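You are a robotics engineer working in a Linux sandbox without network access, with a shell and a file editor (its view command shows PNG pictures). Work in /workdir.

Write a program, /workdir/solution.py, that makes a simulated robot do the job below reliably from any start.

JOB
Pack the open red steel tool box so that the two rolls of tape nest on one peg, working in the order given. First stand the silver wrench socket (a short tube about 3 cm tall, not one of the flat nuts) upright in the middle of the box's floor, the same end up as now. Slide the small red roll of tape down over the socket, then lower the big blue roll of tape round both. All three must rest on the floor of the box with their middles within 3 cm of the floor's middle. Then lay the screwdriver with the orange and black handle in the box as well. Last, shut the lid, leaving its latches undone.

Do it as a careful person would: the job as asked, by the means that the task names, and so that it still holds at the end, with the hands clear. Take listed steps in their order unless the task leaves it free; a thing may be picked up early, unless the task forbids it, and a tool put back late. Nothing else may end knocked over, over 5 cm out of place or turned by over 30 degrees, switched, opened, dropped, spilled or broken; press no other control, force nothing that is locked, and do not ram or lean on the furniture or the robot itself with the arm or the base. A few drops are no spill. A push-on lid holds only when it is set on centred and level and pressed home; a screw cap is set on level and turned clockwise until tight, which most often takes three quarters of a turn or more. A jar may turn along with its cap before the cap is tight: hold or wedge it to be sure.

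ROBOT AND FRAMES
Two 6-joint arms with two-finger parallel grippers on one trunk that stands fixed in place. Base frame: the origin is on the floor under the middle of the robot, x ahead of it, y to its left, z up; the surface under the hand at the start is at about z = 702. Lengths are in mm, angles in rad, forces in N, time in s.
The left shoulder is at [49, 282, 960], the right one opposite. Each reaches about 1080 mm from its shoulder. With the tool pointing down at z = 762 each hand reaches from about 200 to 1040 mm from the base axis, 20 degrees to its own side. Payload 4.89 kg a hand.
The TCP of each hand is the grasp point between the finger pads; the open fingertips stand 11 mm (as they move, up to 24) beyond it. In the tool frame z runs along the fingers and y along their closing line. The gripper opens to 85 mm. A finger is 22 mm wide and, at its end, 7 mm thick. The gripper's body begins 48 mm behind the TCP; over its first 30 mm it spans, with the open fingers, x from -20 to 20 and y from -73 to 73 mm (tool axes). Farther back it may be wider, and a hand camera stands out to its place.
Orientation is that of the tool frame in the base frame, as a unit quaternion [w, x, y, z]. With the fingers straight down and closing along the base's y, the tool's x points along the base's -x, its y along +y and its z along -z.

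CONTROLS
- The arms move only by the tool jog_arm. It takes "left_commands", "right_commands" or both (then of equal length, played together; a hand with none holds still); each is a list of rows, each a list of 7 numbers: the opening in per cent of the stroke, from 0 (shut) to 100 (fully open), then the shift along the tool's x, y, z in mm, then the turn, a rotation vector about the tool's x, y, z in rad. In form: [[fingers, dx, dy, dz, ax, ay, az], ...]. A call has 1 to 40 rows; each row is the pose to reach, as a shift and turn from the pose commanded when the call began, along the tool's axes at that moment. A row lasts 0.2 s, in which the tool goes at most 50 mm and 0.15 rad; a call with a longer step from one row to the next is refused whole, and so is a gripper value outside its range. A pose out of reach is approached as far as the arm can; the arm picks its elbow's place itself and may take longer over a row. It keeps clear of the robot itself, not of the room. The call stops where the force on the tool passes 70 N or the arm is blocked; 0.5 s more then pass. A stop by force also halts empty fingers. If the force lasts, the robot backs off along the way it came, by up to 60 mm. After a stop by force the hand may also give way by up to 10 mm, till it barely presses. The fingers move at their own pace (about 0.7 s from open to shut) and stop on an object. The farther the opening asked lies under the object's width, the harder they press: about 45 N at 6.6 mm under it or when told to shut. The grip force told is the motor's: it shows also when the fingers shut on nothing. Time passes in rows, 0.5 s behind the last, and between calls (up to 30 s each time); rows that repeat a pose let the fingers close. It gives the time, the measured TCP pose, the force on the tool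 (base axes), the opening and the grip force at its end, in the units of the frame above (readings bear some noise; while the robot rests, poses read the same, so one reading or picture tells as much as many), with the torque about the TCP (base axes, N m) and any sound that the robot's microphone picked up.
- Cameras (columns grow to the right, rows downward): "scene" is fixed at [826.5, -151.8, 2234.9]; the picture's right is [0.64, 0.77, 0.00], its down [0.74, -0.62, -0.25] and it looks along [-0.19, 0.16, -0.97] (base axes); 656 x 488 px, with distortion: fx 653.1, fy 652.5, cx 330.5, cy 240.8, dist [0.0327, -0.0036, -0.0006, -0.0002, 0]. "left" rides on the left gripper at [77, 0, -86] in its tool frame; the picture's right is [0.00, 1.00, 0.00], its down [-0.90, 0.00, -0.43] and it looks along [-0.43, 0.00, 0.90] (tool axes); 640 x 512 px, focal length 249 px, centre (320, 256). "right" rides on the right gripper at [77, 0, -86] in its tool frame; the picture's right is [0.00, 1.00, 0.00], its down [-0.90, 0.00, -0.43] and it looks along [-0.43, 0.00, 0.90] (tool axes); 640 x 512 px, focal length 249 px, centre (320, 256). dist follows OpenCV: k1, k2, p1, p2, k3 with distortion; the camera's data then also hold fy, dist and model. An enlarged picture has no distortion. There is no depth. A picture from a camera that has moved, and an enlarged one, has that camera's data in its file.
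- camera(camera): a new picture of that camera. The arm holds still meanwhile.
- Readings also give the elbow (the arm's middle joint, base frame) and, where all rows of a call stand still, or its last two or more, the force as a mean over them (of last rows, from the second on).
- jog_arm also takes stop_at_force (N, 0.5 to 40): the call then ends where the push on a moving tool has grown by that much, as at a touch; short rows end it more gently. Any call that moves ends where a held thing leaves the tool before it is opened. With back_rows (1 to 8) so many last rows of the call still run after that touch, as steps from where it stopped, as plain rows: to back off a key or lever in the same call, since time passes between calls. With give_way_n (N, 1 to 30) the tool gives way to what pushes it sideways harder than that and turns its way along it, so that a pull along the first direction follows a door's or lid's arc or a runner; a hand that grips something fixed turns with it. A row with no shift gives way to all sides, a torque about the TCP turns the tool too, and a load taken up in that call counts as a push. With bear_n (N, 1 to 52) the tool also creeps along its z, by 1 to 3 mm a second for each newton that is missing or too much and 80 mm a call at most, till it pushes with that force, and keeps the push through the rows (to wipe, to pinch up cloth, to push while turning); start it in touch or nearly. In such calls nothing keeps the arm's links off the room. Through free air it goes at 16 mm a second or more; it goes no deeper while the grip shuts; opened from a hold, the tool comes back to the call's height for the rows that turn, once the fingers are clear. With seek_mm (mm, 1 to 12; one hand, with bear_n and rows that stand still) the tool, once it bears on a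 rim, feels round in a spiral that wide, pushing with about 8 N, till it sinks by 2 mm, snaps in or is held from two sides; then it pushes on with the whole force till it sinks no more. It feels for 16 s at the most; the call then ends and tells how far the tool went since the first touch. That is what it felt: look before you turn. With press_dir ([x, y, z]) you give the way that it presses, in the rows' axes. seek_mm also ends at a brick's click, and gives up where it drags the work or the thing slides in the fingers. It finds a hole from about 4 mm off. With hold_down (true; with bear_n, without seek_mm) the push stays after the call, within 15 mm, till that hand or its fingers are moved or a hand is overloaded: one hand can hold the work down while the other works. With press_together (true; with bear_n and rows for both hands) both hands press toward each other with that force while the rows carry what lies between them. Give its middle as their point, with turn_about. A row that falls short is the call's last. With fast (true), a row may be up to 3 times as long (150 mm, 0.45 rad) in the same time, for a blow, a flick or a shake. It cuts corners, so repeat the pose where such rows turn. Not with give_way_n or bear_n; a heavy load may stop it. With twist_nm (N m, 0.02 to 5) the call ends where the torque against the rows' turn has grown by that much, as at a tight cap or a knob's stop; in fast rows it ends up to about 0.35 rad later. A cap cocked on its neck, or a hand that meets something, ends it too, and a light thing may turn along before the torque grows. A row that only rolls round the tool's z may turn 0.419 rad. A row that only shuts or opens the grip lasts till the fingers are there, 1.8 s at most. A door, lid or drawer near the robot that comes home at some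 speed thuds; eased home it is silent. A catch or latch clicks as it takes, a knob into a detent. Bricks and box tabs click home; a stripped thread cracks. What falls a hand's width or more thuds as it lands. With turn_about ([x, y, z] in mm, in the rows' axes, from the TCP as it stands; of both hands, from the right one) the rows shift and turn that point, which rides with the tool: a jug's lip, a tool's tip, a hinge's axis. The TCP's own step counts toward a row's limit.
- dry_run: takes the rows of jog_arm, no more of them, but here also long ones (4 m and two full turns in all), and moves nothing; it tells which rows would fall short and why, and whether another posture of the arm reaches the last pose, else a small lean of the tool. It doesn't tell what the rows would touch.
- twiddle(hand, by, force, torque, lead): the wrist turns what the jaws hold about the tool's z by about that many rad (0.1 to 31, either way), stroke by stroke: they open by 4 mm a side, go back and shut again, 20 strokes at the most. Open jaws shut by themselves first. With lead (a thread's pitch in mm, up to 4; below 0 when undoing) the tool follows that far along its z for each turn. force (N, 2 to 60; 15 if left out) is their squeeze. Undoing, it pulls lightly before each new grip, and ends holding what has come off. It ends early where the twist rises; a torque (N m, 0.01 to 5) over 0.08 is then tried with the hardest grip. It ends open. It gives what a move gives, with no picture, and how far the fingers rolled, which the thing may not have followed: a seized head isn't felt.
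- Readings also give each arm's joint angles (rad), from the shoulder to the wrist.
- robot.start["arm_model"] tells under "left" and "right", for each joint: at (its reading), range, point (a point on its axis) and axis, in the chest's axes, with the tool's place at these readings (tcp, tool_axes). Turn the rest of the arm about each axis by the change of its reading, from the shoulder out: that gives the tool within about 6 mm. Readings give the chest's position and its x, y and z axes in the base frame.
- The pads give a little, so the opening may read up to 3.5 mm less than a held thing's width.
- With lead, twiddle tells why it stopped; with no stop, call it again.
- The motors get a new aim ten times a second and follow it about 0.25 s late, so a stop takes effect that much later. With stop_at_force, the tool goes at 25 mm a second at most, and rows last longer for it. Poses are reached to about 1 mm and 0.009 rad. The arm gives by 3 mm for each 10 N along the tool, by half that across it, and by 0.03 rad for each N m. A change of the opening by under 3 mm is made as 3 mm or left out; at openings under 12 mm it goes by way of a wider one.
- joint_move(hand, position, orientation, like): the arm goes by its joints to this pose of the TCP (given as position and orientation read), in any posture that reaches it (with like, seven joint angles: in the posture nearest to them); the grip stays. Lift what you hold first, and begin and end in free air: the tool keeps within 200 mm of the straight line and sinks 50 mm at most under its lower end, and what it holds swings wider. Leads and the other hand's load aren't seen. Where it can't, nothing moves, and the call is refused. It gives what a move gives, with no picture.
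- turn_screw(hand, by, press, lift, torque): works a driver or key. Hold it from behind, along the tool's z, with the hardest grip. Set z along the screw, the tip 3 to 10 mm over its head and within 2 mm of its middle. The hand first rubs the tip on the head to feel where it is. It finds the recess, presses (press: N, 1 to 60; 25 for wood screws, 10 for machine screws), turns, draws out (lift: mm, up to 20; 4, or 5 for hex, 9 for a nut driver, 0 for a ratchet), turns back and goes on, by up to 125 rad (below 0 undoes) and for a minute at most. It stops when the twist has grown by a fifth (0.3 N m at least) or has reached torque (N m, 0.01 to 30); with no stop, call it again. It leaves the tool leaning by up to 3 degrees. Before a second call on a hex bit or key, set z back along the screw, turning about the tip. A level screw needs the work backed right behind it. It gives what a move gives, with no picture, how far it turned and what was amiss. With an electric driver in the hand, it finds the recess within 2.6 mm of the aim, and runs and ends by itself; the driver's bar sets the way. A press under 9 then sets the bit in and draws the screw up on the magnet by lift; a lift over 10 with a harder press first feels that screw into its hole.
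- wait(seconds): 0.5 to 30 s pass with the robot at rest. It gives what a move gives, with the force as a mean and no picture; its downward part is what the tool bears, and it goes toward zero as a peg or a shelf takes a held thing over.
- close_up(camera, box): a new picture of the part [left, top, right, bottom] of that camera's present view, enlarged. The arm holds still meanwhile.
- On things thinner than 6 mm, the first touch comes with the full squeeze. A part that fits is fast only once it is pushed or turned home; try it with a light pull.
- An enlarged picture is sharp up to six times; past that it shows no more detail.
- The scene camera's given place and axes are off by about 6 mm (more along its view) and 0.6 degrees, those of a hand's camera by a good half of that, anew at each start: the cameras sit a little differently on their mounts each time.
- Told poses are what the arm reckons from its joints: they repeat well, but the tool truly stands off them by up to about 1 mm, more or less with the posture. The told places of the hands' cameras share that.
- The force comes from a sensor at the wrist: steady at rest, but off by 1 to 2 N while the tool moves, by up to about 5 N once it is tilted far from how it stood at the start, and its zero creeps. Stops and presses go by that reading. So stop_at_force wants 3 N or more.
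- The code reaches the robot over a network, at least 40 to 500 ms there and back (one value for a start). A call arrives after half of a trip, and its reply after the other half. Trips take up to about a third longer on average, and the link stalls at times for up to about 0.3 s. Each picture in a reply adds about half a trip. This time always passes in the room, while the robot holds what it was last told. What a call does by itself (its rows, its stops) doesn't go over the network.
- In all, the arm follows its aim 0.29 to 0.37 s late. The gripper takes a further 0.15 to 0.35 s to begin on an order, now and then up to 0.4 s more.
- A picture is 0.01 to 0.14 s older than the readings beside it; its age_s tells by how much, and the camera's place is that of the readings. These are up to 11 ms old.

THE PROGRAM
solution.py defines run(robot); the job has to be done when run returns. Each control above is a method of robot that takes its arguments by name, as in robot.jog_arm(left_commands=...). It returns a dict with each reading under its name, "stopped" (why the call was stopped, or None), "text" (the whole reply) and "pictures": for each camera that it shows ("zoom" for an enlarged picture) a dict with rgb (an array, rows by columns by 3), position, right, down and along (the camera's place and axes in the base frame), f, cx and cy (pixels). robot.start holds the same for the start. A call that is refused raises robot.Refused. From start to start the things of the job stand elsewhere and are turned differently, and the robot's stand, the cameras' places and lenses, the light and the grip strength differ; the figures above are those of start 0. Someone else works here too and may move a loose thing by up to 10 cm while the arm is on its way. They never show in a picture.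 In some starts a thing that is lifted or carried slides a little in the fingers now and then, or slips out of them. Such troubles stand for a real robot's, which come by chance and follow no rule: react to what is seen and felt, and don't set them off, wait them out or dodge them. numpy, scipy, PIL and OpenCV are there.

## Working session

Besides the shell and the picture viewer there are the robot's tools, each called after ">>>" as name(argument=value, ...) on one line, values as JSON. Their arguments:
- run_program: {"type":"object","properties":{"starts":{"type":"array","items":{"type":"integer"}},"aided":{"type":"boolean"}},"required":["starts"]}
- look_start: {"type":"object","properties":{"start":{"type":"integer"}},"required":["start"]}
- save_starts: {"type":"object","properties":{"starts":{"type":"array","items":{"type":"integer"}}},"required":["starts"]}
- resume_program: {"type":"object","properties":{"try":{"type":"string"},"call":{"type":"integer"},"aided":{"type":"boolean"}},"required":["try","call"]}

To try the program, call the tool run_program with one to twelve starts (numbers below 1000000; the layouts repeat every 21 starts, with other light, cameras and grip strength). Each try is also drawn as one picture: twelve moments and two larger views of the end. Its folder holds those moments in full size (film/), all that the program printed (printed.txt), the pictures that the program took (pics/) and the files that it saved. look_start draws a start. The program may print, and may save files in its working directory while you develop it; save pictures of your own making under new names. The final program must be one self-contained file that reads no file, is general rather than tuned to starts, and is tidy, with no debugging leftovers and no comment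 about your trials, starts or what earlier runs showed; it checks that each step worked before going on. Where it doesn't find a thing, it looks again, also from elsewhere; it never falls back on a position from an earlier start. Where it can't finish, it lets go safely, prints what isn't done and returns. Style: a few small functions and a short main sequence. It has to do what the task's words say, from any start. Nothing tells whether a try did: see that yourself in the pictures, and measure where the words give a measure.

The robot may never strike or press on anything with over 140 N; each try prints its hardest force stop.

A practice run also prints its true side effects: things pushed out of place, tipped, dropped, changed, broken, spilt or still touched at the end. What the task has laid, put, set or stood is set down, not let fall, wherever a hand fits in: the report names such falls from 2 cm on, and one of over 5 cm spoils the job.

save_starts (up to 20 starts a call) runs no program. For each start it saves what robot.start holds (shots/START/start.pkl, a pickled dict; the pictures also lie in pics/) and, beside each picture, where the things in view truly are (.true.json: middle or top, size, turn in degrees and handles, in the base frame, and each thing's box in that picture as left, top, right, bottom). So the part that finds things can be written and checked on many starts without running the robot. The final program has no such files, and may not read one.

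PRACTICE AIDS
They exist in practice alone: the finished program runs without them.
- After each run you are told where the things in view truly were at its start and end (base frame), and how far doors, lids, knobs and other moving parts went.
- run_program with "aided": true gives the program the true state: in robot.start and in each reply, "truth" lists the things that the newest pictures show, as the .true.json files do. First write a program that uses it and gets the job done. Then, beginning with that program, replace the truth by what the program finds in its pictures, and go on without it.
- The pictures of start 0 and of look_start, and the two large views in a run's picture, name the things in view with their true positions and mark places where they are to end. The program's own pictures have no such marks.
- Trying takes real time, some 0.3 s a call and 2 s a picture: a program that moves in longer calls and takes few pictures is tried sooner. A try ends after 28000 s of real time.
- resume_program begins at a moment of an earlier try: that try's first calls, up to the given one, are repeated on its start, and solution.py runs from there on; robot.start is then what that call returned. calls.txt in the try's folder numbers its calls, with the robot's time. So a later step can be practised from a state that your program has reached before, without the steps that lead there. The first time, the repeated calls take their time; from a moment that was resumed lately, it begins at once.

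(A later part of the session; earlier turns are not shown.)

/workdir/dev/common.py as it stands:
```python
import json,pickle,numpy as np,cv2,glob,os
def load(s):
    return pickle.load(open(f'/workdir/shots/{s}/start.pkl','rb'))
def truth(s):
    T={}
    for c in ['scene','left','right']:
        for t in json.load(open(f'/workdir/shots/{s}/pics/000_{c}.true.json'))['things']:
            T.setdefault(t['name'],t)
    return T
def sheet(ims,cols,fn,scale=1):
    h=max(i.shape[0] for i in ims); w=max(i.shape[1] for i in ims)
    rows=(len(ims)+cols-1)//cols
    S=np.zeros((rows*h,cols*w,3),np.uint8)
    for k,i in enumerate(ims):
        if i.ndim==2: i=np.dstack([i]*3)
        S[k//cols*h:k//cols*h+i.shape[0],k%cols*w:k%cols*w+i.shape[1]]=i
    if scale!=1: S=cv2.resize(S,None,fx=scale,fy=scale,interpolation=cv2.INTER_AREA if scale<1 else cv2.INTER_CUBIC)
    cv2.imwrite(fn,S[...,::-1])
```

View /workdir/dev/sc0.png

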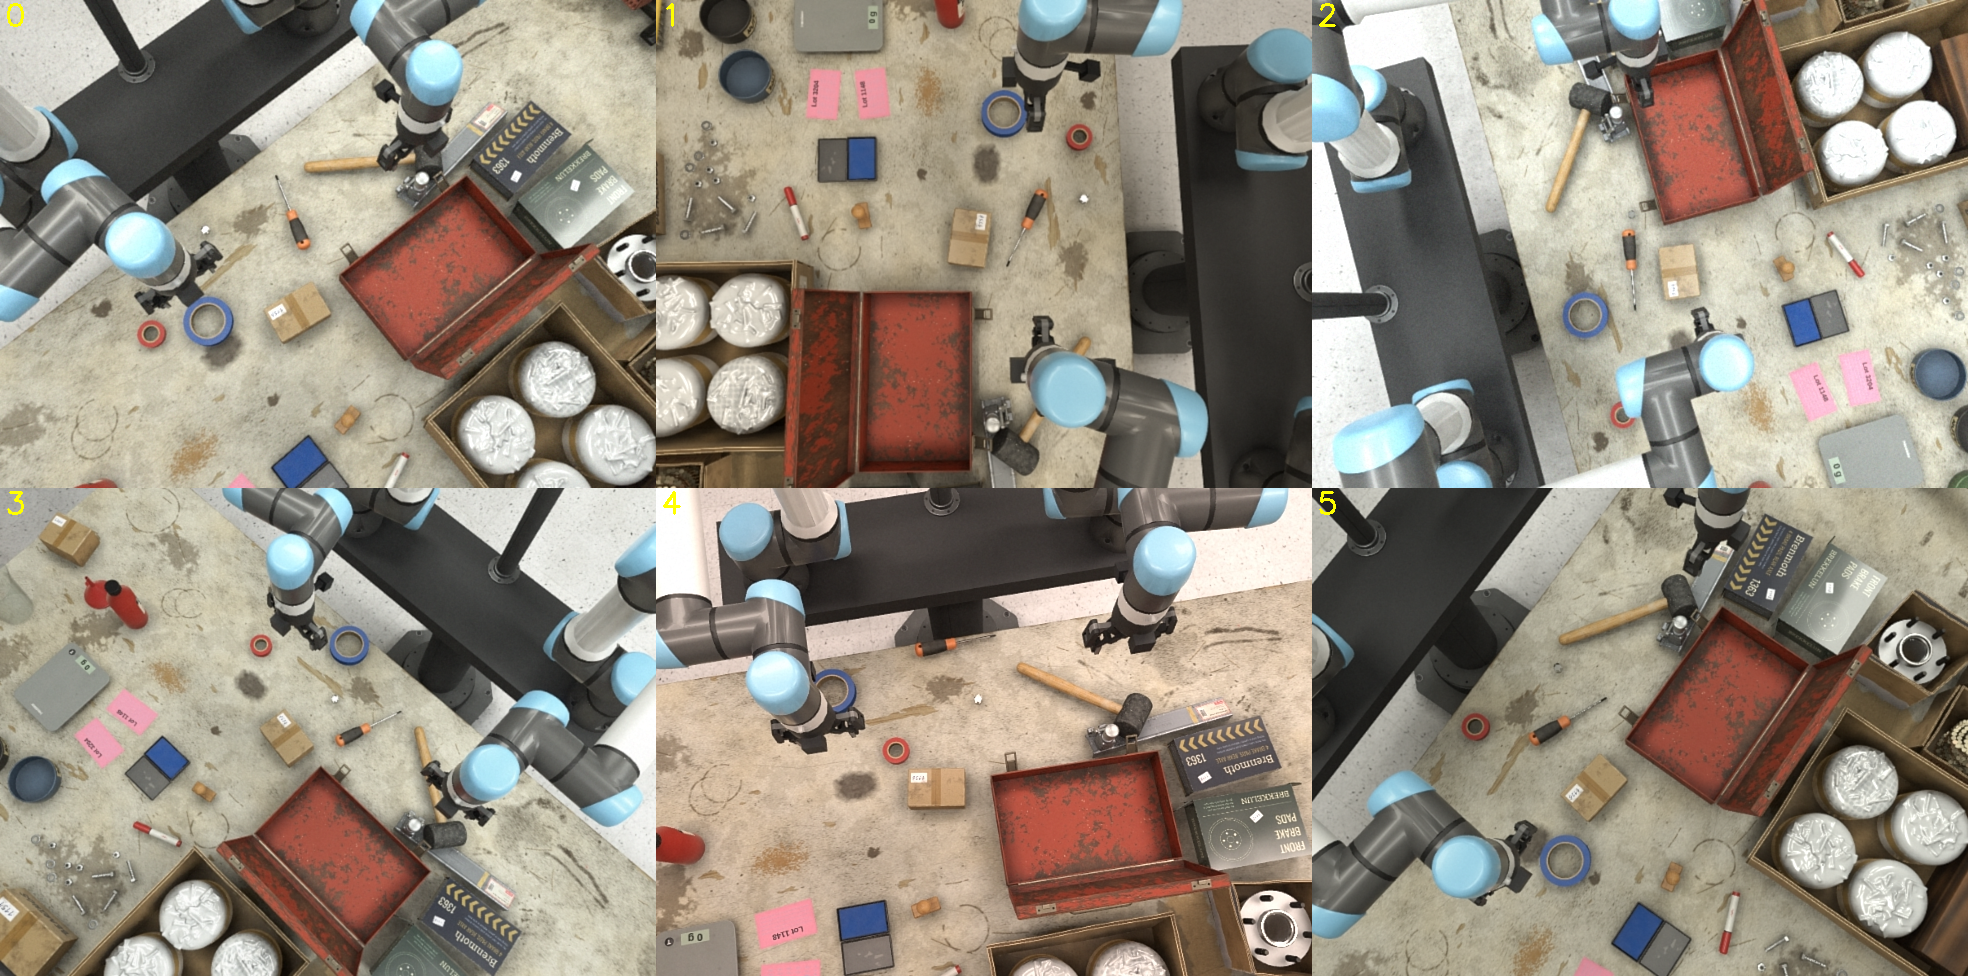

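View /workdir/dev/sc1.png

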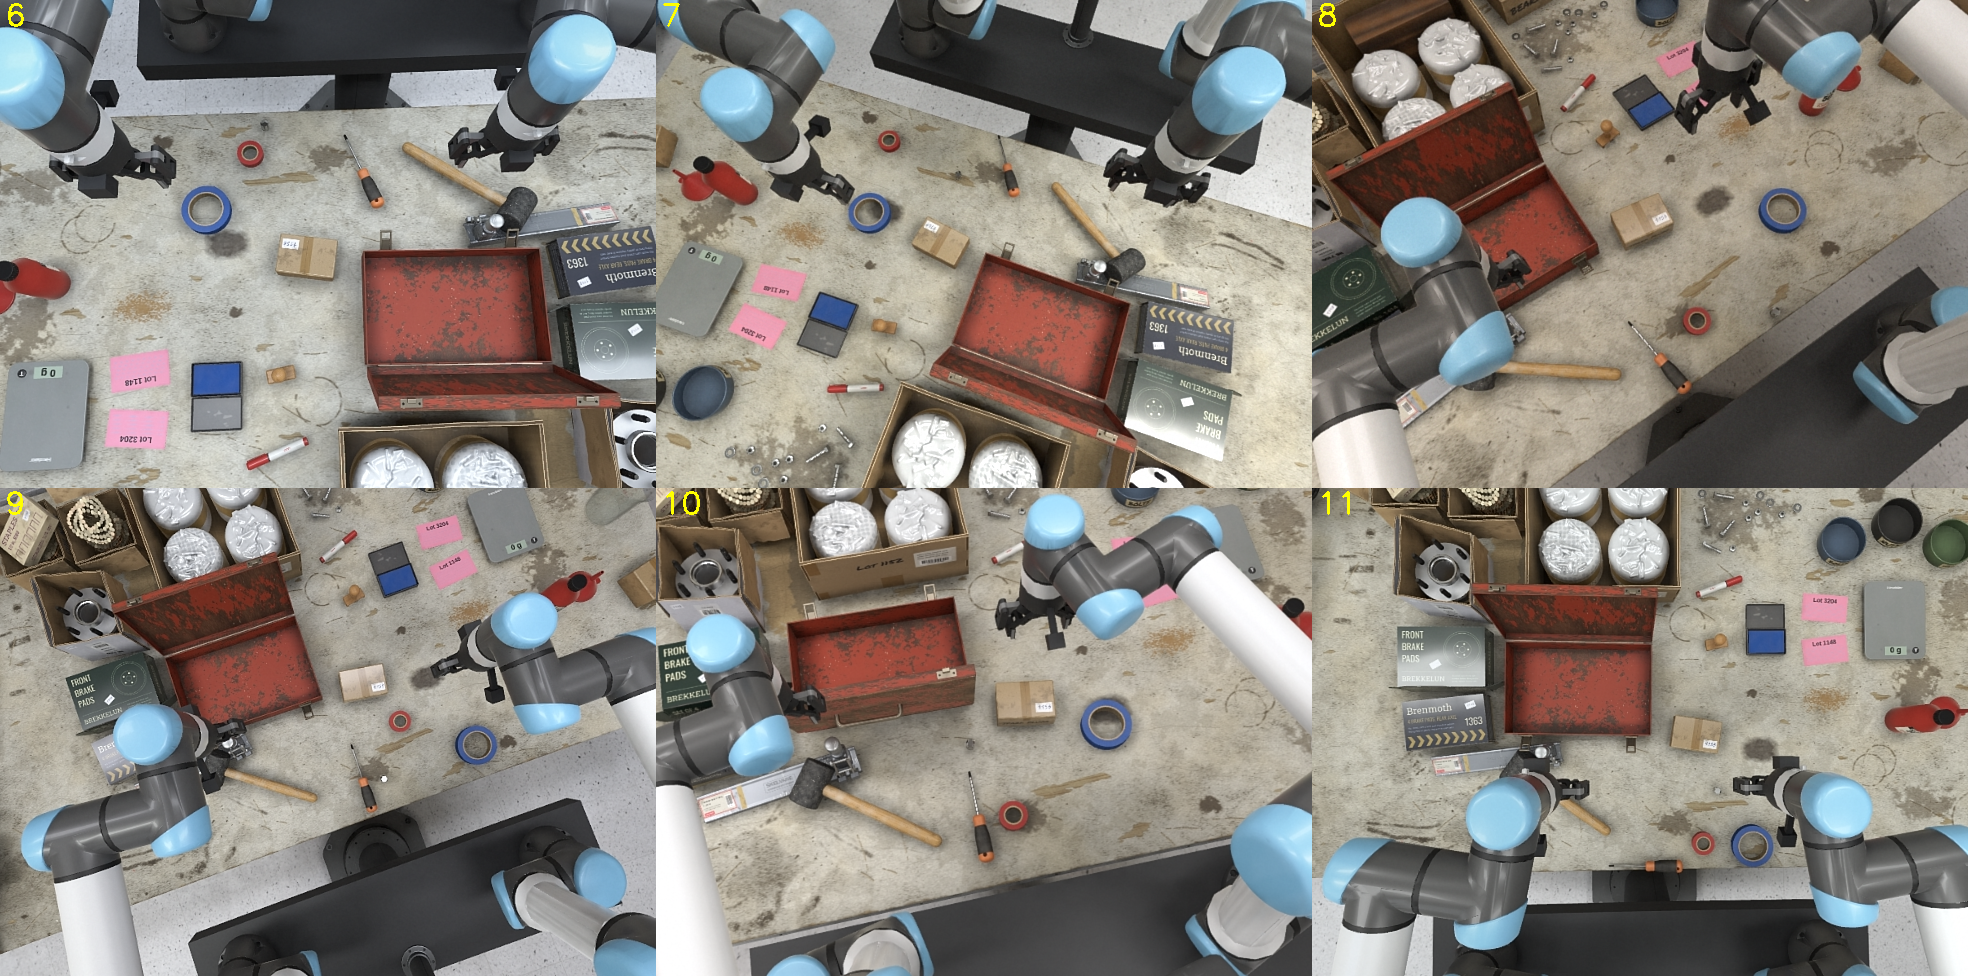

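```bash
cd /workdir/dev; python3 -c "
from common import *
for s in range(40):
    T=truth(s); d=load(s)
    g=lambda n,k: T[n][k] if n in T else None
    f=lambda n: '%4d,%4d'%tuple(T[n]['centre'][:2]) if n in T else '   none  '
    print('%2d'%s,'box',g('red tool box','top'),g('red tool box','yaw'),'lid',g('tool box lid','now'),'sock',f('socket'),'red',f('insulating tape'),'blue',f('masking tape'),'sd',f('cross screwdriver'),g('cross screwdriver','yaw'), g('socket','size'),g('insulating tape','size'),g('masking tape','size'))
" | sed 's/\.0//g'
```

```text
 0 box [739, 239, 705] -91 lid 100 sock  317,-118 red  435,-363 blue  496,-245 sd  409,  68 162 [24, 21, 28] [62, 62, 19] [112, 112, 25]
 1 box [789, 189, 705] -91 lid 100 sock  388,-216 red  391,-371 blue  574,-435 sd  532,-148 63 [24, 21, 28] [62, 62, 19] [112, 112, 25]
 2 box [739, 189, 705] -91 lid 100 sock  543,  49 red  384,-421 blue  362,-161 sd  504, -86 -101 [24, 21, 28] [62, 62, 19] [112, 112, 25]
 3 box [789, 190, 705] -91 lid 100 sock  491,-108 red  516,-372 blue  345,-187 sd  484,  15 160 [24, 21, 28] [62, 62, 19] [112, 112, 25]
 4 box [739, 189, 705] -91 lid 100 sock  414,   5 red  505,-207 blue  335,-339 sd  258, -24 93 [24, 21, 28] [62, 62, 19] [112, 112, 25]
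 5 box [789, 139, 705] -91 lid 100 sock  430,   9 red  354,-213 blue  703,-344 sd  522, -76 66 [24, 21, 28] [62, 62, 19] [112, 112, 25]
 6 box [739, 139, 705] -91 lid 100 sock  281,-269 red  352,-305 blue  490,-407 sd  403, -40 -158 [24, 21, 28] [62, 62, 19] [112, 112, 25]
 7 box [739, 139, 705] -91 lid 100 sock  408,-200 red  369,-429 blue  594,-395 sd  330, -81 -148 [24, 21, 28] [62, 62, 19] [112, 112, 25]
 8 box [739, 189, 705] -91 lid 100 sock  262,-255 red  346, -95 blue  451,-433 sd  334,  25 6 [24, 21, 28] [62, 62, 19] [112, 112, 25]
 9 box [789, 189, 705] -91 lid 100 sock  383, -89 red  525,-191 blue  385,-374 sd  408, -30 -2 [24, 21, 28] [62, 62, 19] [112, 112, 25]
10 box [724, 228, 705] 89 lid 100 sock  499,  64 red  323,   6 blue  483,-244 sd  340,  80 0 [24, 21, 28] [62, 62, 19] [112, 112, 25]
11 box [739, 189, 705] -91 lid 100 sock  458,-186 red  312,-145 blue  305,-281 sd  252,  16 90 [24, 21, 28] [62, 62, 19] [112, 112, 25]
12 box [739, 189, 705] -91 lid 100 sock  277,-207 red  297,-115 blue  409,-296 sd  418,   2 -17 [24, 21, 28] [62, 62, 19] [112, 112, 25]
13 box [739, 139, 705] -91 lid 100 sock  276,-134 red  376,-458 blue  523,-352 sd  398, -69 -41 [24, 21, 28] [62, 62, 19] [112, 112, 25]
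14 box [689, 189, 705] -91 lid 100 sock  222,-198 red  307, -49 blue  612,-310 sd  384,  26 5 [24, 21, 28] [62, 62, 19] [112, 112, 25]
15 box [739, 240, 705] -91 lid 100 sock  348,  10 red  513, -32 blue  391,-257 sd  390,  80 0 [24, 21, 28] [62, 62, 19] [112, 112, 25]
16 box [671, 303, 705] -46 lid 100 sock  678, -53 red  750,-436 blue  706,-183 sd  564, -61 -133 [24, 21, 28] [62, 62, 19] [112, 112, 25]
17 box [739, 190, 705] -91 lid 100 sock  309,-162 red  470,-115 blue  410,-327 sd  293, -18 55 [24, 21, 28] [62, 62, 19] [112, 112, 25]
18 box [789, 140, 705] -91 lid 100 sock  478,-101 red  400,-391 blue  398,-223 sd  523,-250 78 [24, 21, 28] [62, 62, 19] [112, 112, 25]
19 box [739, 189, 705] -91 lid 100 sock  513, -26 red  384,-265 blue  607,-399 sd  268,  88 -89 [24, 21, 28] [62, 62, 19] [112, 112, 25]
20 box [689, 239, 705] -91 lid 100 sock  443, -37 red  407,-317 blue  281,-177 sd  346,  44 -4 [24, 21, 28] [62, 62, 19] [112, 112, 25]
21 box [739, 240, 705] -91 lid 100 sock  317,-118 red  435,-363 blue  496,-245 sd  409,  68 162 [24, 21, 28] [62, 62, 19] [112, 112, 25]
22 box [789, 189, 705] -91 lid 100 sock  388,-216 red  391,-371 blue  574,-435 sd  532,-148 63 [24, 21, 28] [62, 62, 19] [112, 112, 25]
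23 box [739, 189, 705] -91 lid 100 sock  543,  49 red  384,-421 blue  362,-161 sd  504, -86 -101 [24, 21, 28] [62, 62, 19] [112, 112, 25]
24 box [789, 189, 705] -91 lid 100 sock  491,-108 red  516,-372 blue  345,-187 sd  484,  15 160 [24, 21, 28] [62, 62, 19] [112, 112, 25]
25 box [739, 189, 705] -91 lid 100 sock  414,   5 red  505,-207 blue  335,-339 sd  258, -24 93 [24, 21, 28] [62, 62, 19] [112, 112, 25]
26 box [789, 139, 705] -91 lid 100 sock  430,   9 red  354,-213 blue  703,-344 sd  522, -76 66 [24, 21, 28] [62, 62, 19] [112, 112, 25]
27 box [739, 139, 705] -91 lid 100 sock  281,-269 red  352,-305 blue  490,-407 sd  403, -40 -158 [24, 21, 28] [62, 62, 19] [112, 112, 25]
28 box [739, 140, 705] -91 lid 100 sock  408,-200 red  369,-429 blue  594,-395 sd  330, -81 -148 [24, 21, 28] [62, 62, 19] [112, 112, 25]
29 box [739, 189, 705] -91 lid 100 sock  262,-255 red  346, -95 blue  451,-433 sd  334,  25 6 [24, 21, 28] [62, 62, 19] [112, 112, 25]
30 box [789, 189, 705] -91 lid 100 sock  383, -89 red  525,-191 blue  385,-374 sd  408, -30 -2 [24, 21, 28] [62, 62, 19] [112, 112, 25]
31 box [724, 228, 705] 88 lid 100 sock  499,  64 red  323,   6 blue  483,-244 sd  340,  80 0 [24, 21, 28] [62, 62, 19] [112, 112, 25]
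32 box [739, 189, 705] -91 lid 100 sock  458,-186 red  312,-145 blue  305,-281 sd  252,  16 90 [24, 21, 28] [62, 62, 19] [112, 112, 25]
33 box [739, 189, 705] -91 lid 100 sock  277,-207 red  297,-115 blue  409,-296 sd  418,   2 -17 [24, 21, 28] [62, 62, 19] [112, 112, 25]
34 box [739, 140, 705] -91 lid 100 sock  276,-134 red  376,-458 blue  523,-352 sd  398, -69 -41 [24, 21, 28] [62, 62, 19] [112, 112, 25]
35 box [689, 189, 705] -91 lid 100 sock  222,-198 red  307, -49 blue  612,-310 sd  384,  26 5 [24, 21, 28] [62, 62, 19] [112, 112, 25]
36 box [739, 240, 705] -91 lid 100 sock  348,  10 red  513, -32 blue  391,-257 sd  390,  80 0 [24, 21, 28] [62, 62, 19] [112, 112, 25]
37 box [671, 303, 705] -46 lid 100 sock  678, -53 red  750,-436 blue  706,-183 sd  564, -61 -133 [24, 21, 28] [62, 62, 19] [112, 112, 25]
38 box [739, 190, 705] -91 lid 100 sock  309,-162 red  470,-115 blue  410,-327 sd  293, -18 55 [24, 21, 28] [62, 62, 19] [112, 112, 25]
39 box [789, 139, 705] -91 lid 100 sock  478,-101 red  400,-391 blue  398,-223 sd  523,-250 78 [24, 21, 28] [62, 62, 19] [112, 112, 25]
```

View /workdir/dev/sc2.png

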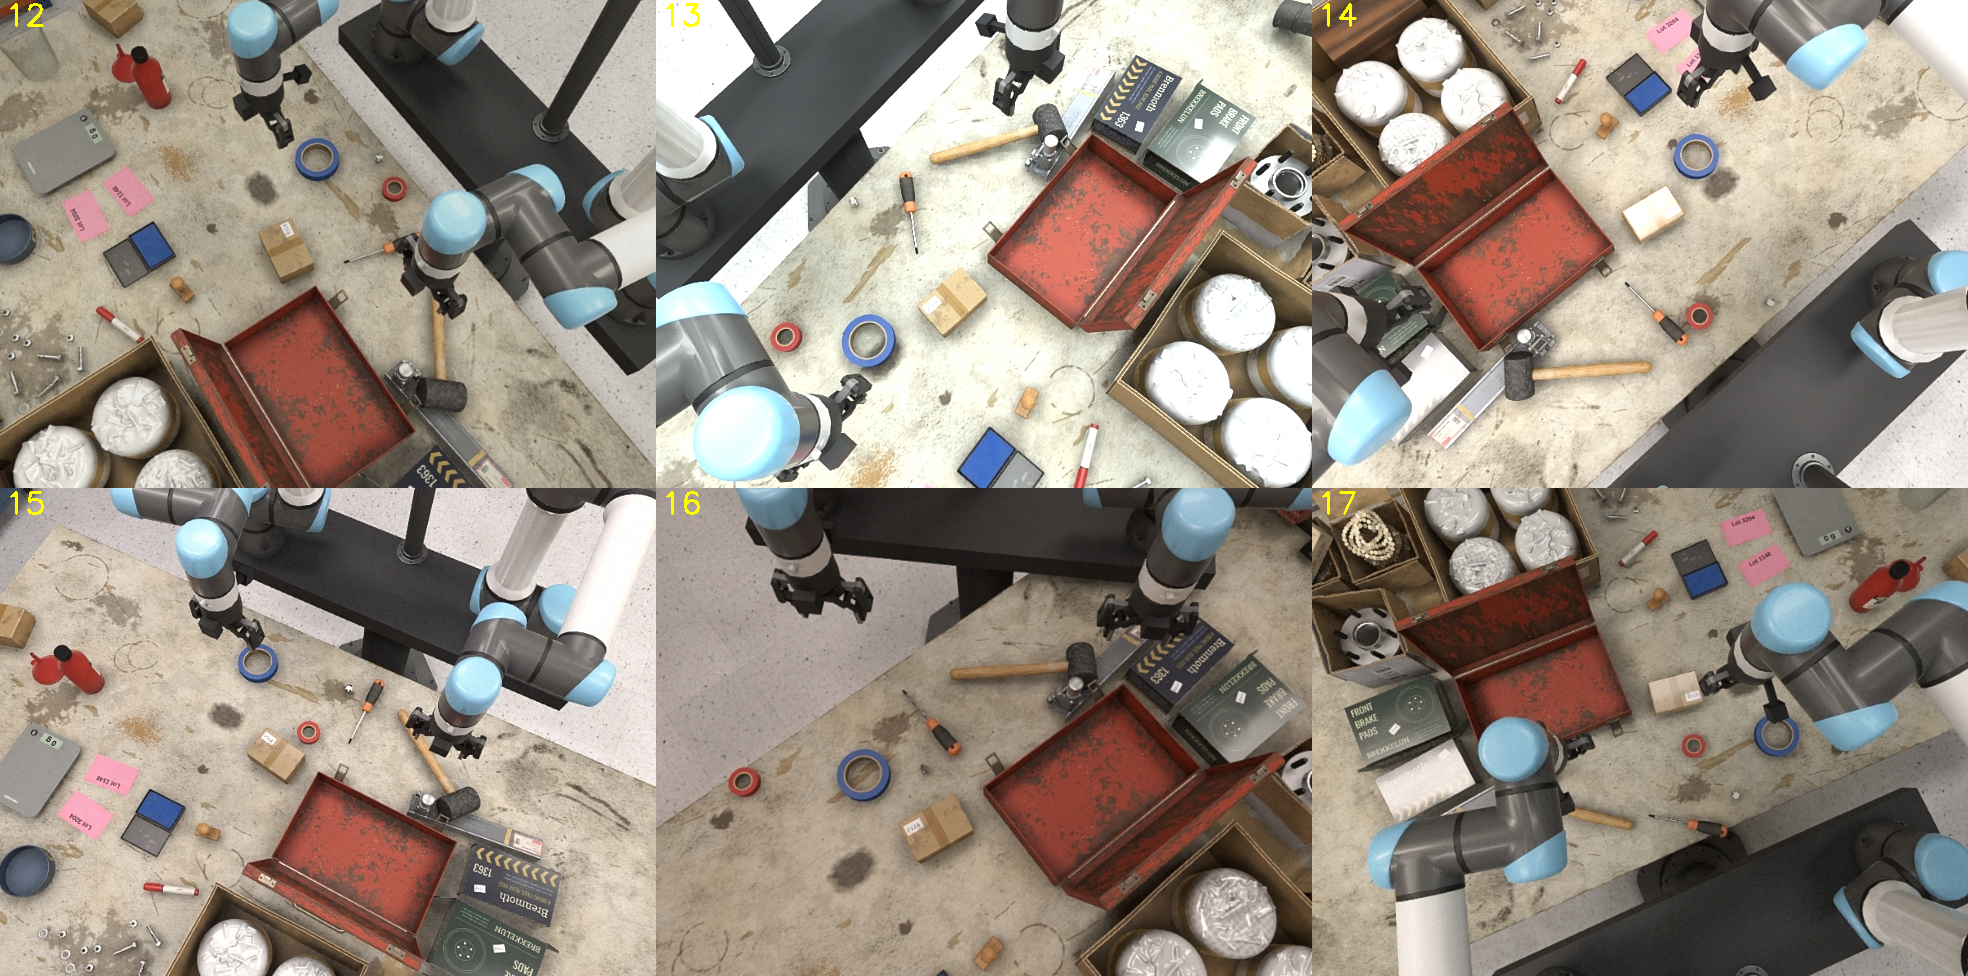

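>>> look_start(start=10)

```text
time: 0.0
left_position: [476.5, 367.7, 1094.8]
left_orientation: [-0.001, 0.0, 1.0, 0.0]
left_force: [0.0, 0.0, 0.0]
left_ft_torque: [0.0, 0.0, 0.0]
left_finger_gap: 85.2
left_grip_force: 0.0
left_joint angles: [-0.199, -0.218, 0.0, 1.887, 1.667, 1.571, -0.199]
left_elbow: [-28.9, 394.9, 1375.0]
right_position: [556.3, -74.0, 1107.9]
right_orientation: [0.0, 0.0, 1.0, 0.0]
right_force: [0.0, 0.0, 0.0]
right_ft_torque: [0.0, 0.0, 0.0]
right_finger_gap: 85.2
right_grip_force: 0.0
right_joint angles: [0.386, 0.236, 0.0, 1.396, 1.63, 1.571, 0.386]
right_elbow: [149.0, -375.9, 1373.0]
chest position: [-0.0, -0.0, 960.2]
chest axes: [[1.0, 0.0, 0.0], [0.0, 1.0, 0.0], [0.0, 0.0, 1.0]]
pictures: runs/003_start10/pics/000_scene.png, runs/003_start10/pics/000_right.png, runs/003_start10/pics/000_left.png
```

```bash
cd /workdir/dev; python3 -c "
from common import *
ims=[]
for s in [10,16,20]:
    for c in ['left','right']:
        ims.append(load(s)['pictures'][c]['rgb'])
sheet(ims,2,'a.png')
"; ls /workdir/runs/*
```

```text
pics
```

View /workdir/dev/a.png

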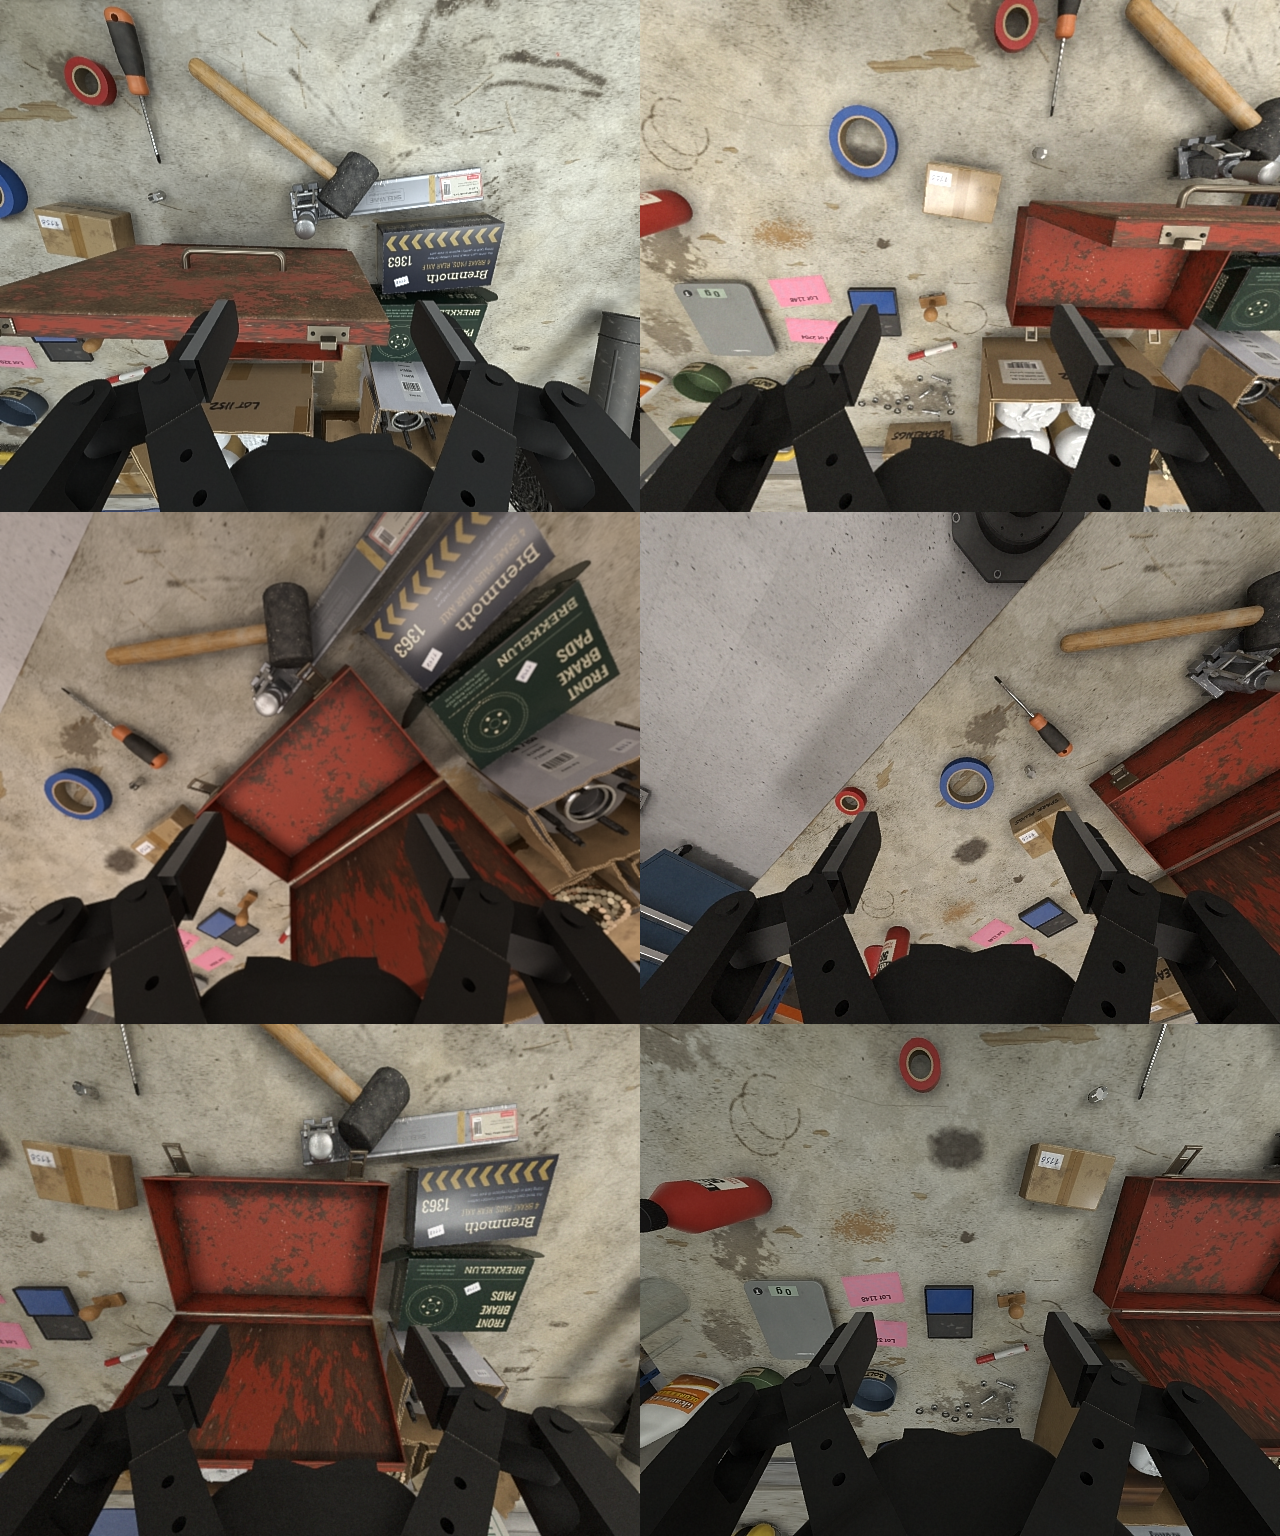

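```bash
cd /workdir; cat > dev/base.py <<'E'
import numpy as np, cv2, pickle
from scipy.spatial.transform import Rotation as Rot
def quat(q): return Rot.from_quat([q[1],q[2],q[3],q[0]]).as_matrix()
def rv(v): return Rot.from_rotvec(v).as_matrix()
DOWN=np.diag([-1.,1,-1])
class B:
    def __init__(s,robot):
        s.r=robot; s.last=robot.start; s.grip={h:robot.start[h+'_finger_gap']/0.852 for h in('left','right')}; s.log=[]
    def pose(s,h): return np.array(s.last[h+'_position']),quat(s.last[h+'_orientation'])
    def go(s,h,poses,grip=None,step=40,turn=0.12,**kw):
        if grip is not None: s.grip[h]=grip
        p0,R0=s.pose(h); rows=[]; pa,Ra=p0,R0
        for p,R in poses:
            p=np.array(p,float); w=Rot.from_matrix(Ra.T@R).as_rotvec()
            n=max(1,int(np.ceil(max(np.linalg.norm(p-pa)/step,np.linalg.norm(w)/turn))))
            for k in range(1,n+1): rows.append((pa+(p-pa)*k/n,Ra@rv(w*k/n)))
            pa,Ra=p,R
        while rows:
            p0,R0=s.pose(h)
            cmd=[[float(min(100,s.grip[h])),*map(float,R0.T@(p-p0)),*map(float,Rot.from_matrix(R0.T@R).as_rotvec())] for p,R in rows[:20]]
            rows=rows[20:]
            s.last=s.r.jog_arm(**{h+'_commands':cmd},**kw)
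            if s.last['stopped']: print('STOP',s.last['stopped']); break
        return s.last
    def move(s,h,p,R,**kw): return s.go(h,[(p,R)],**kw)
    def pic(s,c,box=None):
        r=s.r.camera(camera=c) if box is None else s.r.close_up(camera=c,box=box)
        s.log.append(r); return r
    def save(s,fn='log.pkl'): pickle.dump(s.log,open(fn,'wb'))
def proj(P,X):
    d=np.asarray(X,float)-P['position']; z=d@P['along']
    return np.stack([P['cx']+P['f']*(d@P['right'])/z,P['cy']+P['f']*(d@P['down'])/z],-1)
E
cat > solution.py <<'E'
import sys,os
print(os.getcwd(), os.listdir('.'), os.path.exists('/workdir/dev/base.py'))
E
cat dev/base.py >> solution.py; cat >> solution.py <<'E'
def run(robot):
    b=B(robot); T={t['name']:t for t in robot.start['truth']}
    print(dir(robot))
    def zoomon(c,X,w):
        r=b.pic(c); u,v=proj(r['pictures'][c],X); z=b.pic(c,[int(u-w),int(v-w*.8),int(u+w),int(v+w*.8)])
        print({k:(v if k!='rgb' else v.shape) for k,v in z['pictures']['zoom'].items()}, z.keys())
    s=np.array(T['socket']['centre'])
    zoomon('scene',s,55)
    r=b.move('right',s+[30,0,120],DOWN); print(r['text'], r.keys(), r['pictures'].keys())
    zoomon('right',s,53)
    b.move('right',s+[0,0,40],DOWN); zoomon('right',s,53)
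    b.move('right',s+[0,0,120],DOWN)
    for n in ['insulating tape','masking tape']:
        s=np.array(T[n]['centre']); b.move('right',s+[77,0,100],DOWN); zoomon('right',s,100)
    b.move('right',[400,-400,1000],DOWN)
    s=np.array(T['cross screwdriver']['centre']); b.move('left',s+[30,0,200],DOWN); zoomon('left',s,130)
    s=np.array(T['red tool box']['top']); b.move('left',s+[-100,0,250],DOWN); zoomon('left',s,300)
    b.move('left',s+[-40,0,130],DOWN); b.pic('left')
    b.move('left',s+[-40,0,400],DOWN); b.pic('left')
    R=rv([0.8,0,0])@rv([0,0,np.pi/2])@DOWN
    b.move('right',s+[-50,-420,330],R); b.pic('right'); b.pic('scene')
    b.save()
E
```

```text
(no output)
```

>>> run_program(starts=[0], aided=true)

```text
start 0: the program ran to its end; ended at 30 s after 29 calls; force stops 0; side effects: none; picture: runs/004_start0/film.png
truly, at the start (base frame, mm): socket middle [317.0, -118.0, 716.0], turned 179.0 degrees; red tool box top [739.0, 239.0, 705.0], turned -91.0 degrees; insulating tape middle [435.0, -363.0, 711.0], turned 119.0 degrees; masking tape middle [496.0, -245.0, 714.0], turned -91.0 degrees; cross screwdriver middle [409.0, 68.0, 717.0], turned 162.0 degrees; tool box lid middle [905.0, 236.0, 896.0], turned to 100.0 degrees (shut 0.0, open 100.0); crimper anvil middle [574.0, 326.0, 819.0], slid to -0.0 (shut 0.0, open 11.0); left tool box latch middle [599.0, 382.0, 754.0], turned to 55.3 degrees (shut 0.0, open 60.0); right tool box latch middle [592.0, 103.0, 752.0], turned to 60.0 degrees (shut 0.0, open 60.0); crimper jaws middle [538.0, 322.0, 728.0], turned to -0.0 degrees (shut 0.0, open 6.0); rubber mallet middle [444.0, 297.0, 732.0], turned -127.0 degrees
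truly, at the end (base frame, mm): socket middle [317.0, -118.0, 716.0], turned 179.0 degrees; red tool box top [739.0, 239.0, 705.0], turned -91.0 degrees; insulating tape middle [435.0, -363.0, 711.0], turned 119.0 degrees; masking tape middle [496.0, -245.0, 714.0], turned -91.0 degrees; cross screwdriver middle [409.0, 68.0, 717.0], turned 162.0 degrees; tool box lid middle [905.0, 236.0, 896.0], turned to 100.0 degrees (shut 0.0, open 100.0); crimper anvil middle [574.0, 326.0, 819.0], slid to -0.0 (shut 0.0, open 11.0); spark plugs carton middle [615.0, -75.0, 729.0], turned -99.0 degrees; rubber stamp middle [870.0, -140.0, 741.0], turned -80.0 degrees; red tool box middle [739.0, 239.0, 740.0], turned -91.0 degrees; left tool box latch middle [599.0, 382.0, 754.0], turned to 55.3 degrees (shut 0.0, open 60.0); right tool box latch middle [592.0, 103.0, 752.0], turned to 60.0 degrees (shut 0.0, open 60.0); ink pad middle [910.0, -280.0, 710.0], turned -90.0 degrees; crimper jaws middle [538.0, 322.0, 728.0], turned to -0.0 degrees (shut 0.0, open 6.0); rubber mallet middle [444.0, 297.0, 732.0], turned -127.0 degrees; corner bead crimper middle [554.0, 466.0, 746.0], turned -84.0 degrees
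truly, parts that move: tool box lid turns from 0 (shut) to 100 (open) degrees: 100 at the start, 100 to 100 on the way, 100 at the end; crimper anvil slides from 0 (shut) to 11 (open) mm: -0 at the start, -0 to -0 on the way, -0 at the end; left tool box latch turns from 0 (shut) to 60 (open) degrees: 55.3 at the start, 55.3 to 55.3 on the way, 55.3 at the end; right tool box latch turns from 0 (shut) to 60 (open) degrees: 60 at the start, 60 to 60 on the way, 60 at the end; crimper jaws turns from 0 (shut) to 6 (open) degrees: -0 at the start, -0 to -0 on the way, -0 at the end; blue brake pad box lid turns from 0 (shut) to 150 (open) degrees: -0 at the start, -0 to -0 on the way, -0 at the end
int angles', 'left_elbow', 'right_position', 'right_orientation', 'right_force', 'right_ft_torque', 'right_finger_gap', 'right_grip_force', 'right_joint angles', 'right_elbow', "right joints allow a turn about the tool's z of", 'chest position', 'chest axes', 'truth', 'pictures']) dict_keys([])
{'position': array([ 269.8, -117.9,  921.4]), 'right': array([-6.e-04,  1.e+00,  8.e-04]), 'down': array([9.018e-01, 2.000e-04, 4.322e-01]), 'along': array([ 0.4322,  0.001 , -0.9018]), 'f': 1500.6, 'cx': 326.0, 'cy': 596.3, 'age_s': 0.015, 'rgb': (512, 640, 3)} dict_keys(['stopped', 'text', '6.02 times; it has an f, cx and cy of its own', 'truth', 'pictures'])
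{'position': array([ 239.6, -117.3,  842.7]), 'right': array([-8.e-04,  1.e+00,  3.e-04]), 'down': array([9.020e-01, 5.000e-04, 4.319e-01]), 'along': array([ 4.319e-01,  7.000e-04, -9.020e-01]), 'f': 1504.1, 'cx': 332.1, 'cy': 105.1, 'age_s': 0.031, 'rgb': (512, 640, 3)} dict_keys(['stopped', 'text', '6.04 times; it has an f, cx and cy of its own', 'truth', 'pictures'])
{'position': array([ 434.3, -363.2,  898.7]), 'right': array([ 0.0065,  1.    , -0.0016]), 'down': array([ 0.9022, -0.0052,  0.4314]), 'along': array([ 0.4314, -0.0043, -0.9022]), 'f': 797.2, 'cx': 320.0, 'cy': 633.6, 'age_s': 0.034, 'rgb': (512, 640, 3)} dict_keys(['stopped', 'text', '3.20 times; it has an f, cx and cy of its own', 'truth', 'pictures'])
{'position': array([ 496.3, -244.1,  899.2]), 'right': array([-0.001 ,  1.    ,  0.0015]), 'down': array([9.009e-01, 2.000e-04, 4.342e-01]), 'along': array([ 0.4342,  0.0017, -0.9009]), 'f': 797.2, 'cx': 326.4, 'cy': 643.2, 'age_s': 0.046, 'rgb': (512, 640, 3)} dict_keys(['stopped', 'text', '3.20 times; it has an f, cx and cy of its own', 'truth', 'pictures'])
{'position': array([ 361.7,   68.2, 1003.5]), 'right': array([ 1.e-04,  1.e+00, -8.e-04]), 'down': array([9.022e-01, 2.000e-04, 4.311e-01]), 'along': array([ 4.311e-01, -7.000e-04, -9.022e-01]), 'f': 613.2, 'cx': 320.0, 'cy': 435.7, 'age_s': 0.034, 'rgb': (512, 640, 3)} dict_keys(['stopped', 'text', '2.46 times; it has an f, cx and cy of its own', 'truth', 'pictures'])
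{'position': array([ 561.2,  240.2, 1040.3]), 'right': array([ 5.e-04,  1.e+00, -2.e-04]), 'down': array([ 9.024e-01, -3.000e-04,  4.309e-01]), 'along': array([ 4.309e-01, -4.000e-04, -9.024e-01]), 'f': 265.7, 'cx': 321.1, 'cy': 245.3, 'age_s': 0.032, 'rgb': (512, 640, 3)} dict_keys(['stopped', 'text', '1.07 times; it has an f, cx and cy of its own', 'truth', 'pictures'])
```

```bash
cd /workdir; ls runs/004_start0 runs/004_start0/*/; head -c 2500 runs/004_start0/printed.txt; cat runs/004_start0/calls.txt | cut -c1-150 | head -12; cd dev;  python3 -c "
from common import *
L=pickle.load(open('../runs/004_start0/log.pkl','rb'))
ims=[r['pictures']['zoom']['rgb'] for r in L if 'zoom' in r['pictures']]
sheet(ims[:6],3,'a.png')
ims=[list(r['pictures'].values())[0]['rgb'] for r in L[-6:]]
sheet(ims,3,'b.png')
"
```

```text
runs/004_start0:
calls.txt
film
film.png
log.pkl
pics
printed.txt
solution.py

runs/004_start0/film/:
00_0s.png
01_0s.png
02_0s.png
03_5s.png
04_11s.png
05_18s.png
06_18s.png
07_23s.png
08_29s.png
09_30s.png
10_30s.png
11_30s.png

runs/004_start0/pics/:
000_left.json
000_left.png
000_right.json
000_right.png
000_scene.json
000_scene.png
001_scene.json
001_scene.png
002_zoom.json
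002_zoom.png
004_right.json
004_right.png
005_zoom.json
005_zoom.png
008_right.json
008_right.png
009_zoom.json
009_zoom.png
012_right.json
012_right.png
013_zoom.json
013_zoom.png
016_right.json
016_right.png
017_zoom.json
017_zoom.png
021_left.json
021_left.png
022_zoom.json
022_zoom.png
024_left.json
024_left.png
025_zoom.json
025_zoom.png
027_left.json
027_left.png
030_left.json
030_left.png
033_right.json
033_right.png
034_scene.json
034_scene.png
/workdir/runs/004_start0 ['.link', 'solution.py', 'printed.txt', 'pics'] True
['Refused', '__class__', '__delattr__', '__dict__', '__dir__', '__doc__', '__eq__', '__firstlineno__', '__format__', '__ge__', '__getattr__', '__getattribute__', '__getstate__', '__gt__', '__hash__', '__init__', '__init_subclass__', '__le__', '__lt__', '__module__', '__ne__', '__new__', '__reduce__', '__reduce_ex__', '__repr__', '__setattr__', '__sizeof__', '__static_attributes__', '__str__', '__subclasshook__', '__weakref__', '_answer', '_n', 'start']
{'position': array([ 826.5, -151.8, 2234.9]), 'right': array([0.6407, 0.7678, 0.    ]), 'down': array([ 0.743 , -0.62  , -0.2521]), 'along': array([-0.1935,  0.1615, -0.9677]), 'f': 3627.9, 'cx': 1023.6, 'cy': 287.6, 'age_s': 0.017, 'rgb': (489, 656, 3)} dict_keys(['stopped', 'text', '5.55 times; it has an f, cx and cy of its own', 'truth', 'pictures'])
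time: 3.4
left_position: [574.9, 242.3, 1146.5]
left_orientation: [0.0, 0.0, 1.0, 0.0]
left_force: [-0.1, 0.1, 0.1]
left_ft_torque: [-0.02, -0.02, 0.0]
left_finger_gap: 85.1
left_grip_force: 0.1
left_joint angles: [0.084, 0.084, 0.0, 1.473, 1.559, 1.571, 0.084]
left_elbow: [95.0, 410.0, 1382.9]
right_position: [346.8, -118.1, 835.4]
right_orientation: [0.001, 0.0, 1.0, -0.001]
right_force: [0.2, 0.2, 0.3]
right_ft_torque: [-0.03, 0.04, 0.01]
right_finger_gap: 85.1
right_grip_force: 0.1
right_joint angles: [0.485, 0.112, 0.0, 2.349, 2.463, 1.573, 0.483]
right_elbow: [99.0, -391.9, 1381.9]
right joints allow a turn about the tool's z of: [2.443, -3.491]
chest position: [0.0, -0.1, 960.0]
chest axes: [[1.0, 0.0, 0.0], [0.0, 1.0, 0.0], [0.0, 0.0, 1.0]] dict_keys(['stopped', 'text', 'time', 'left_position', 'left_orientation', 'left_force', 'left_ft_torque', 'left_finger_gap', 'left_grip_force', 'left_joint angles', 'left_elbow', 'right_position', 'right_orientation', 'right_force', 'right_ft_torque', 'right_finger_gap', 'right_grip_force', 'right_joint angles', 'right_elbow', "right joints allow a turn about the tool's z of", 'chest position', 'chest axes', 'truth', 'pictures']) dict_keys([])
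{'position': array([ 269.8, -117.9,  921.4]), 'right': array([-6.e-04,  1.e+00,  8.e-04]), 'down': array([9.018e-01, 2.000e-04, 4.322e-01]), 'along': array([ 0.4322,  0.001 , -0.9018]), 'f': 1500.6, 'cx': 326.0, 'cy': 596.3, 'age_s': 0.015, 'rgb': (512, 640, 3)} dict_keys(['stopped', 'text', '6.02 times; it has an f, cx and cy of its own', 'truth', 'pictures'])
{'position': array([ 239.6, -117.3,  1 0.1 s camera
2 0.4 s close_up
3 3.4 s jog_arm
4 3.6 s camera
5 3.9 s close_up
6 5.4 s jog_arm
7 5.6 s camera
8 6.1 s close_up
9 7.4 s jog_arm
10 10.1 s jog_arm
11 10.3 s camera
12 10.6 s close_up
```

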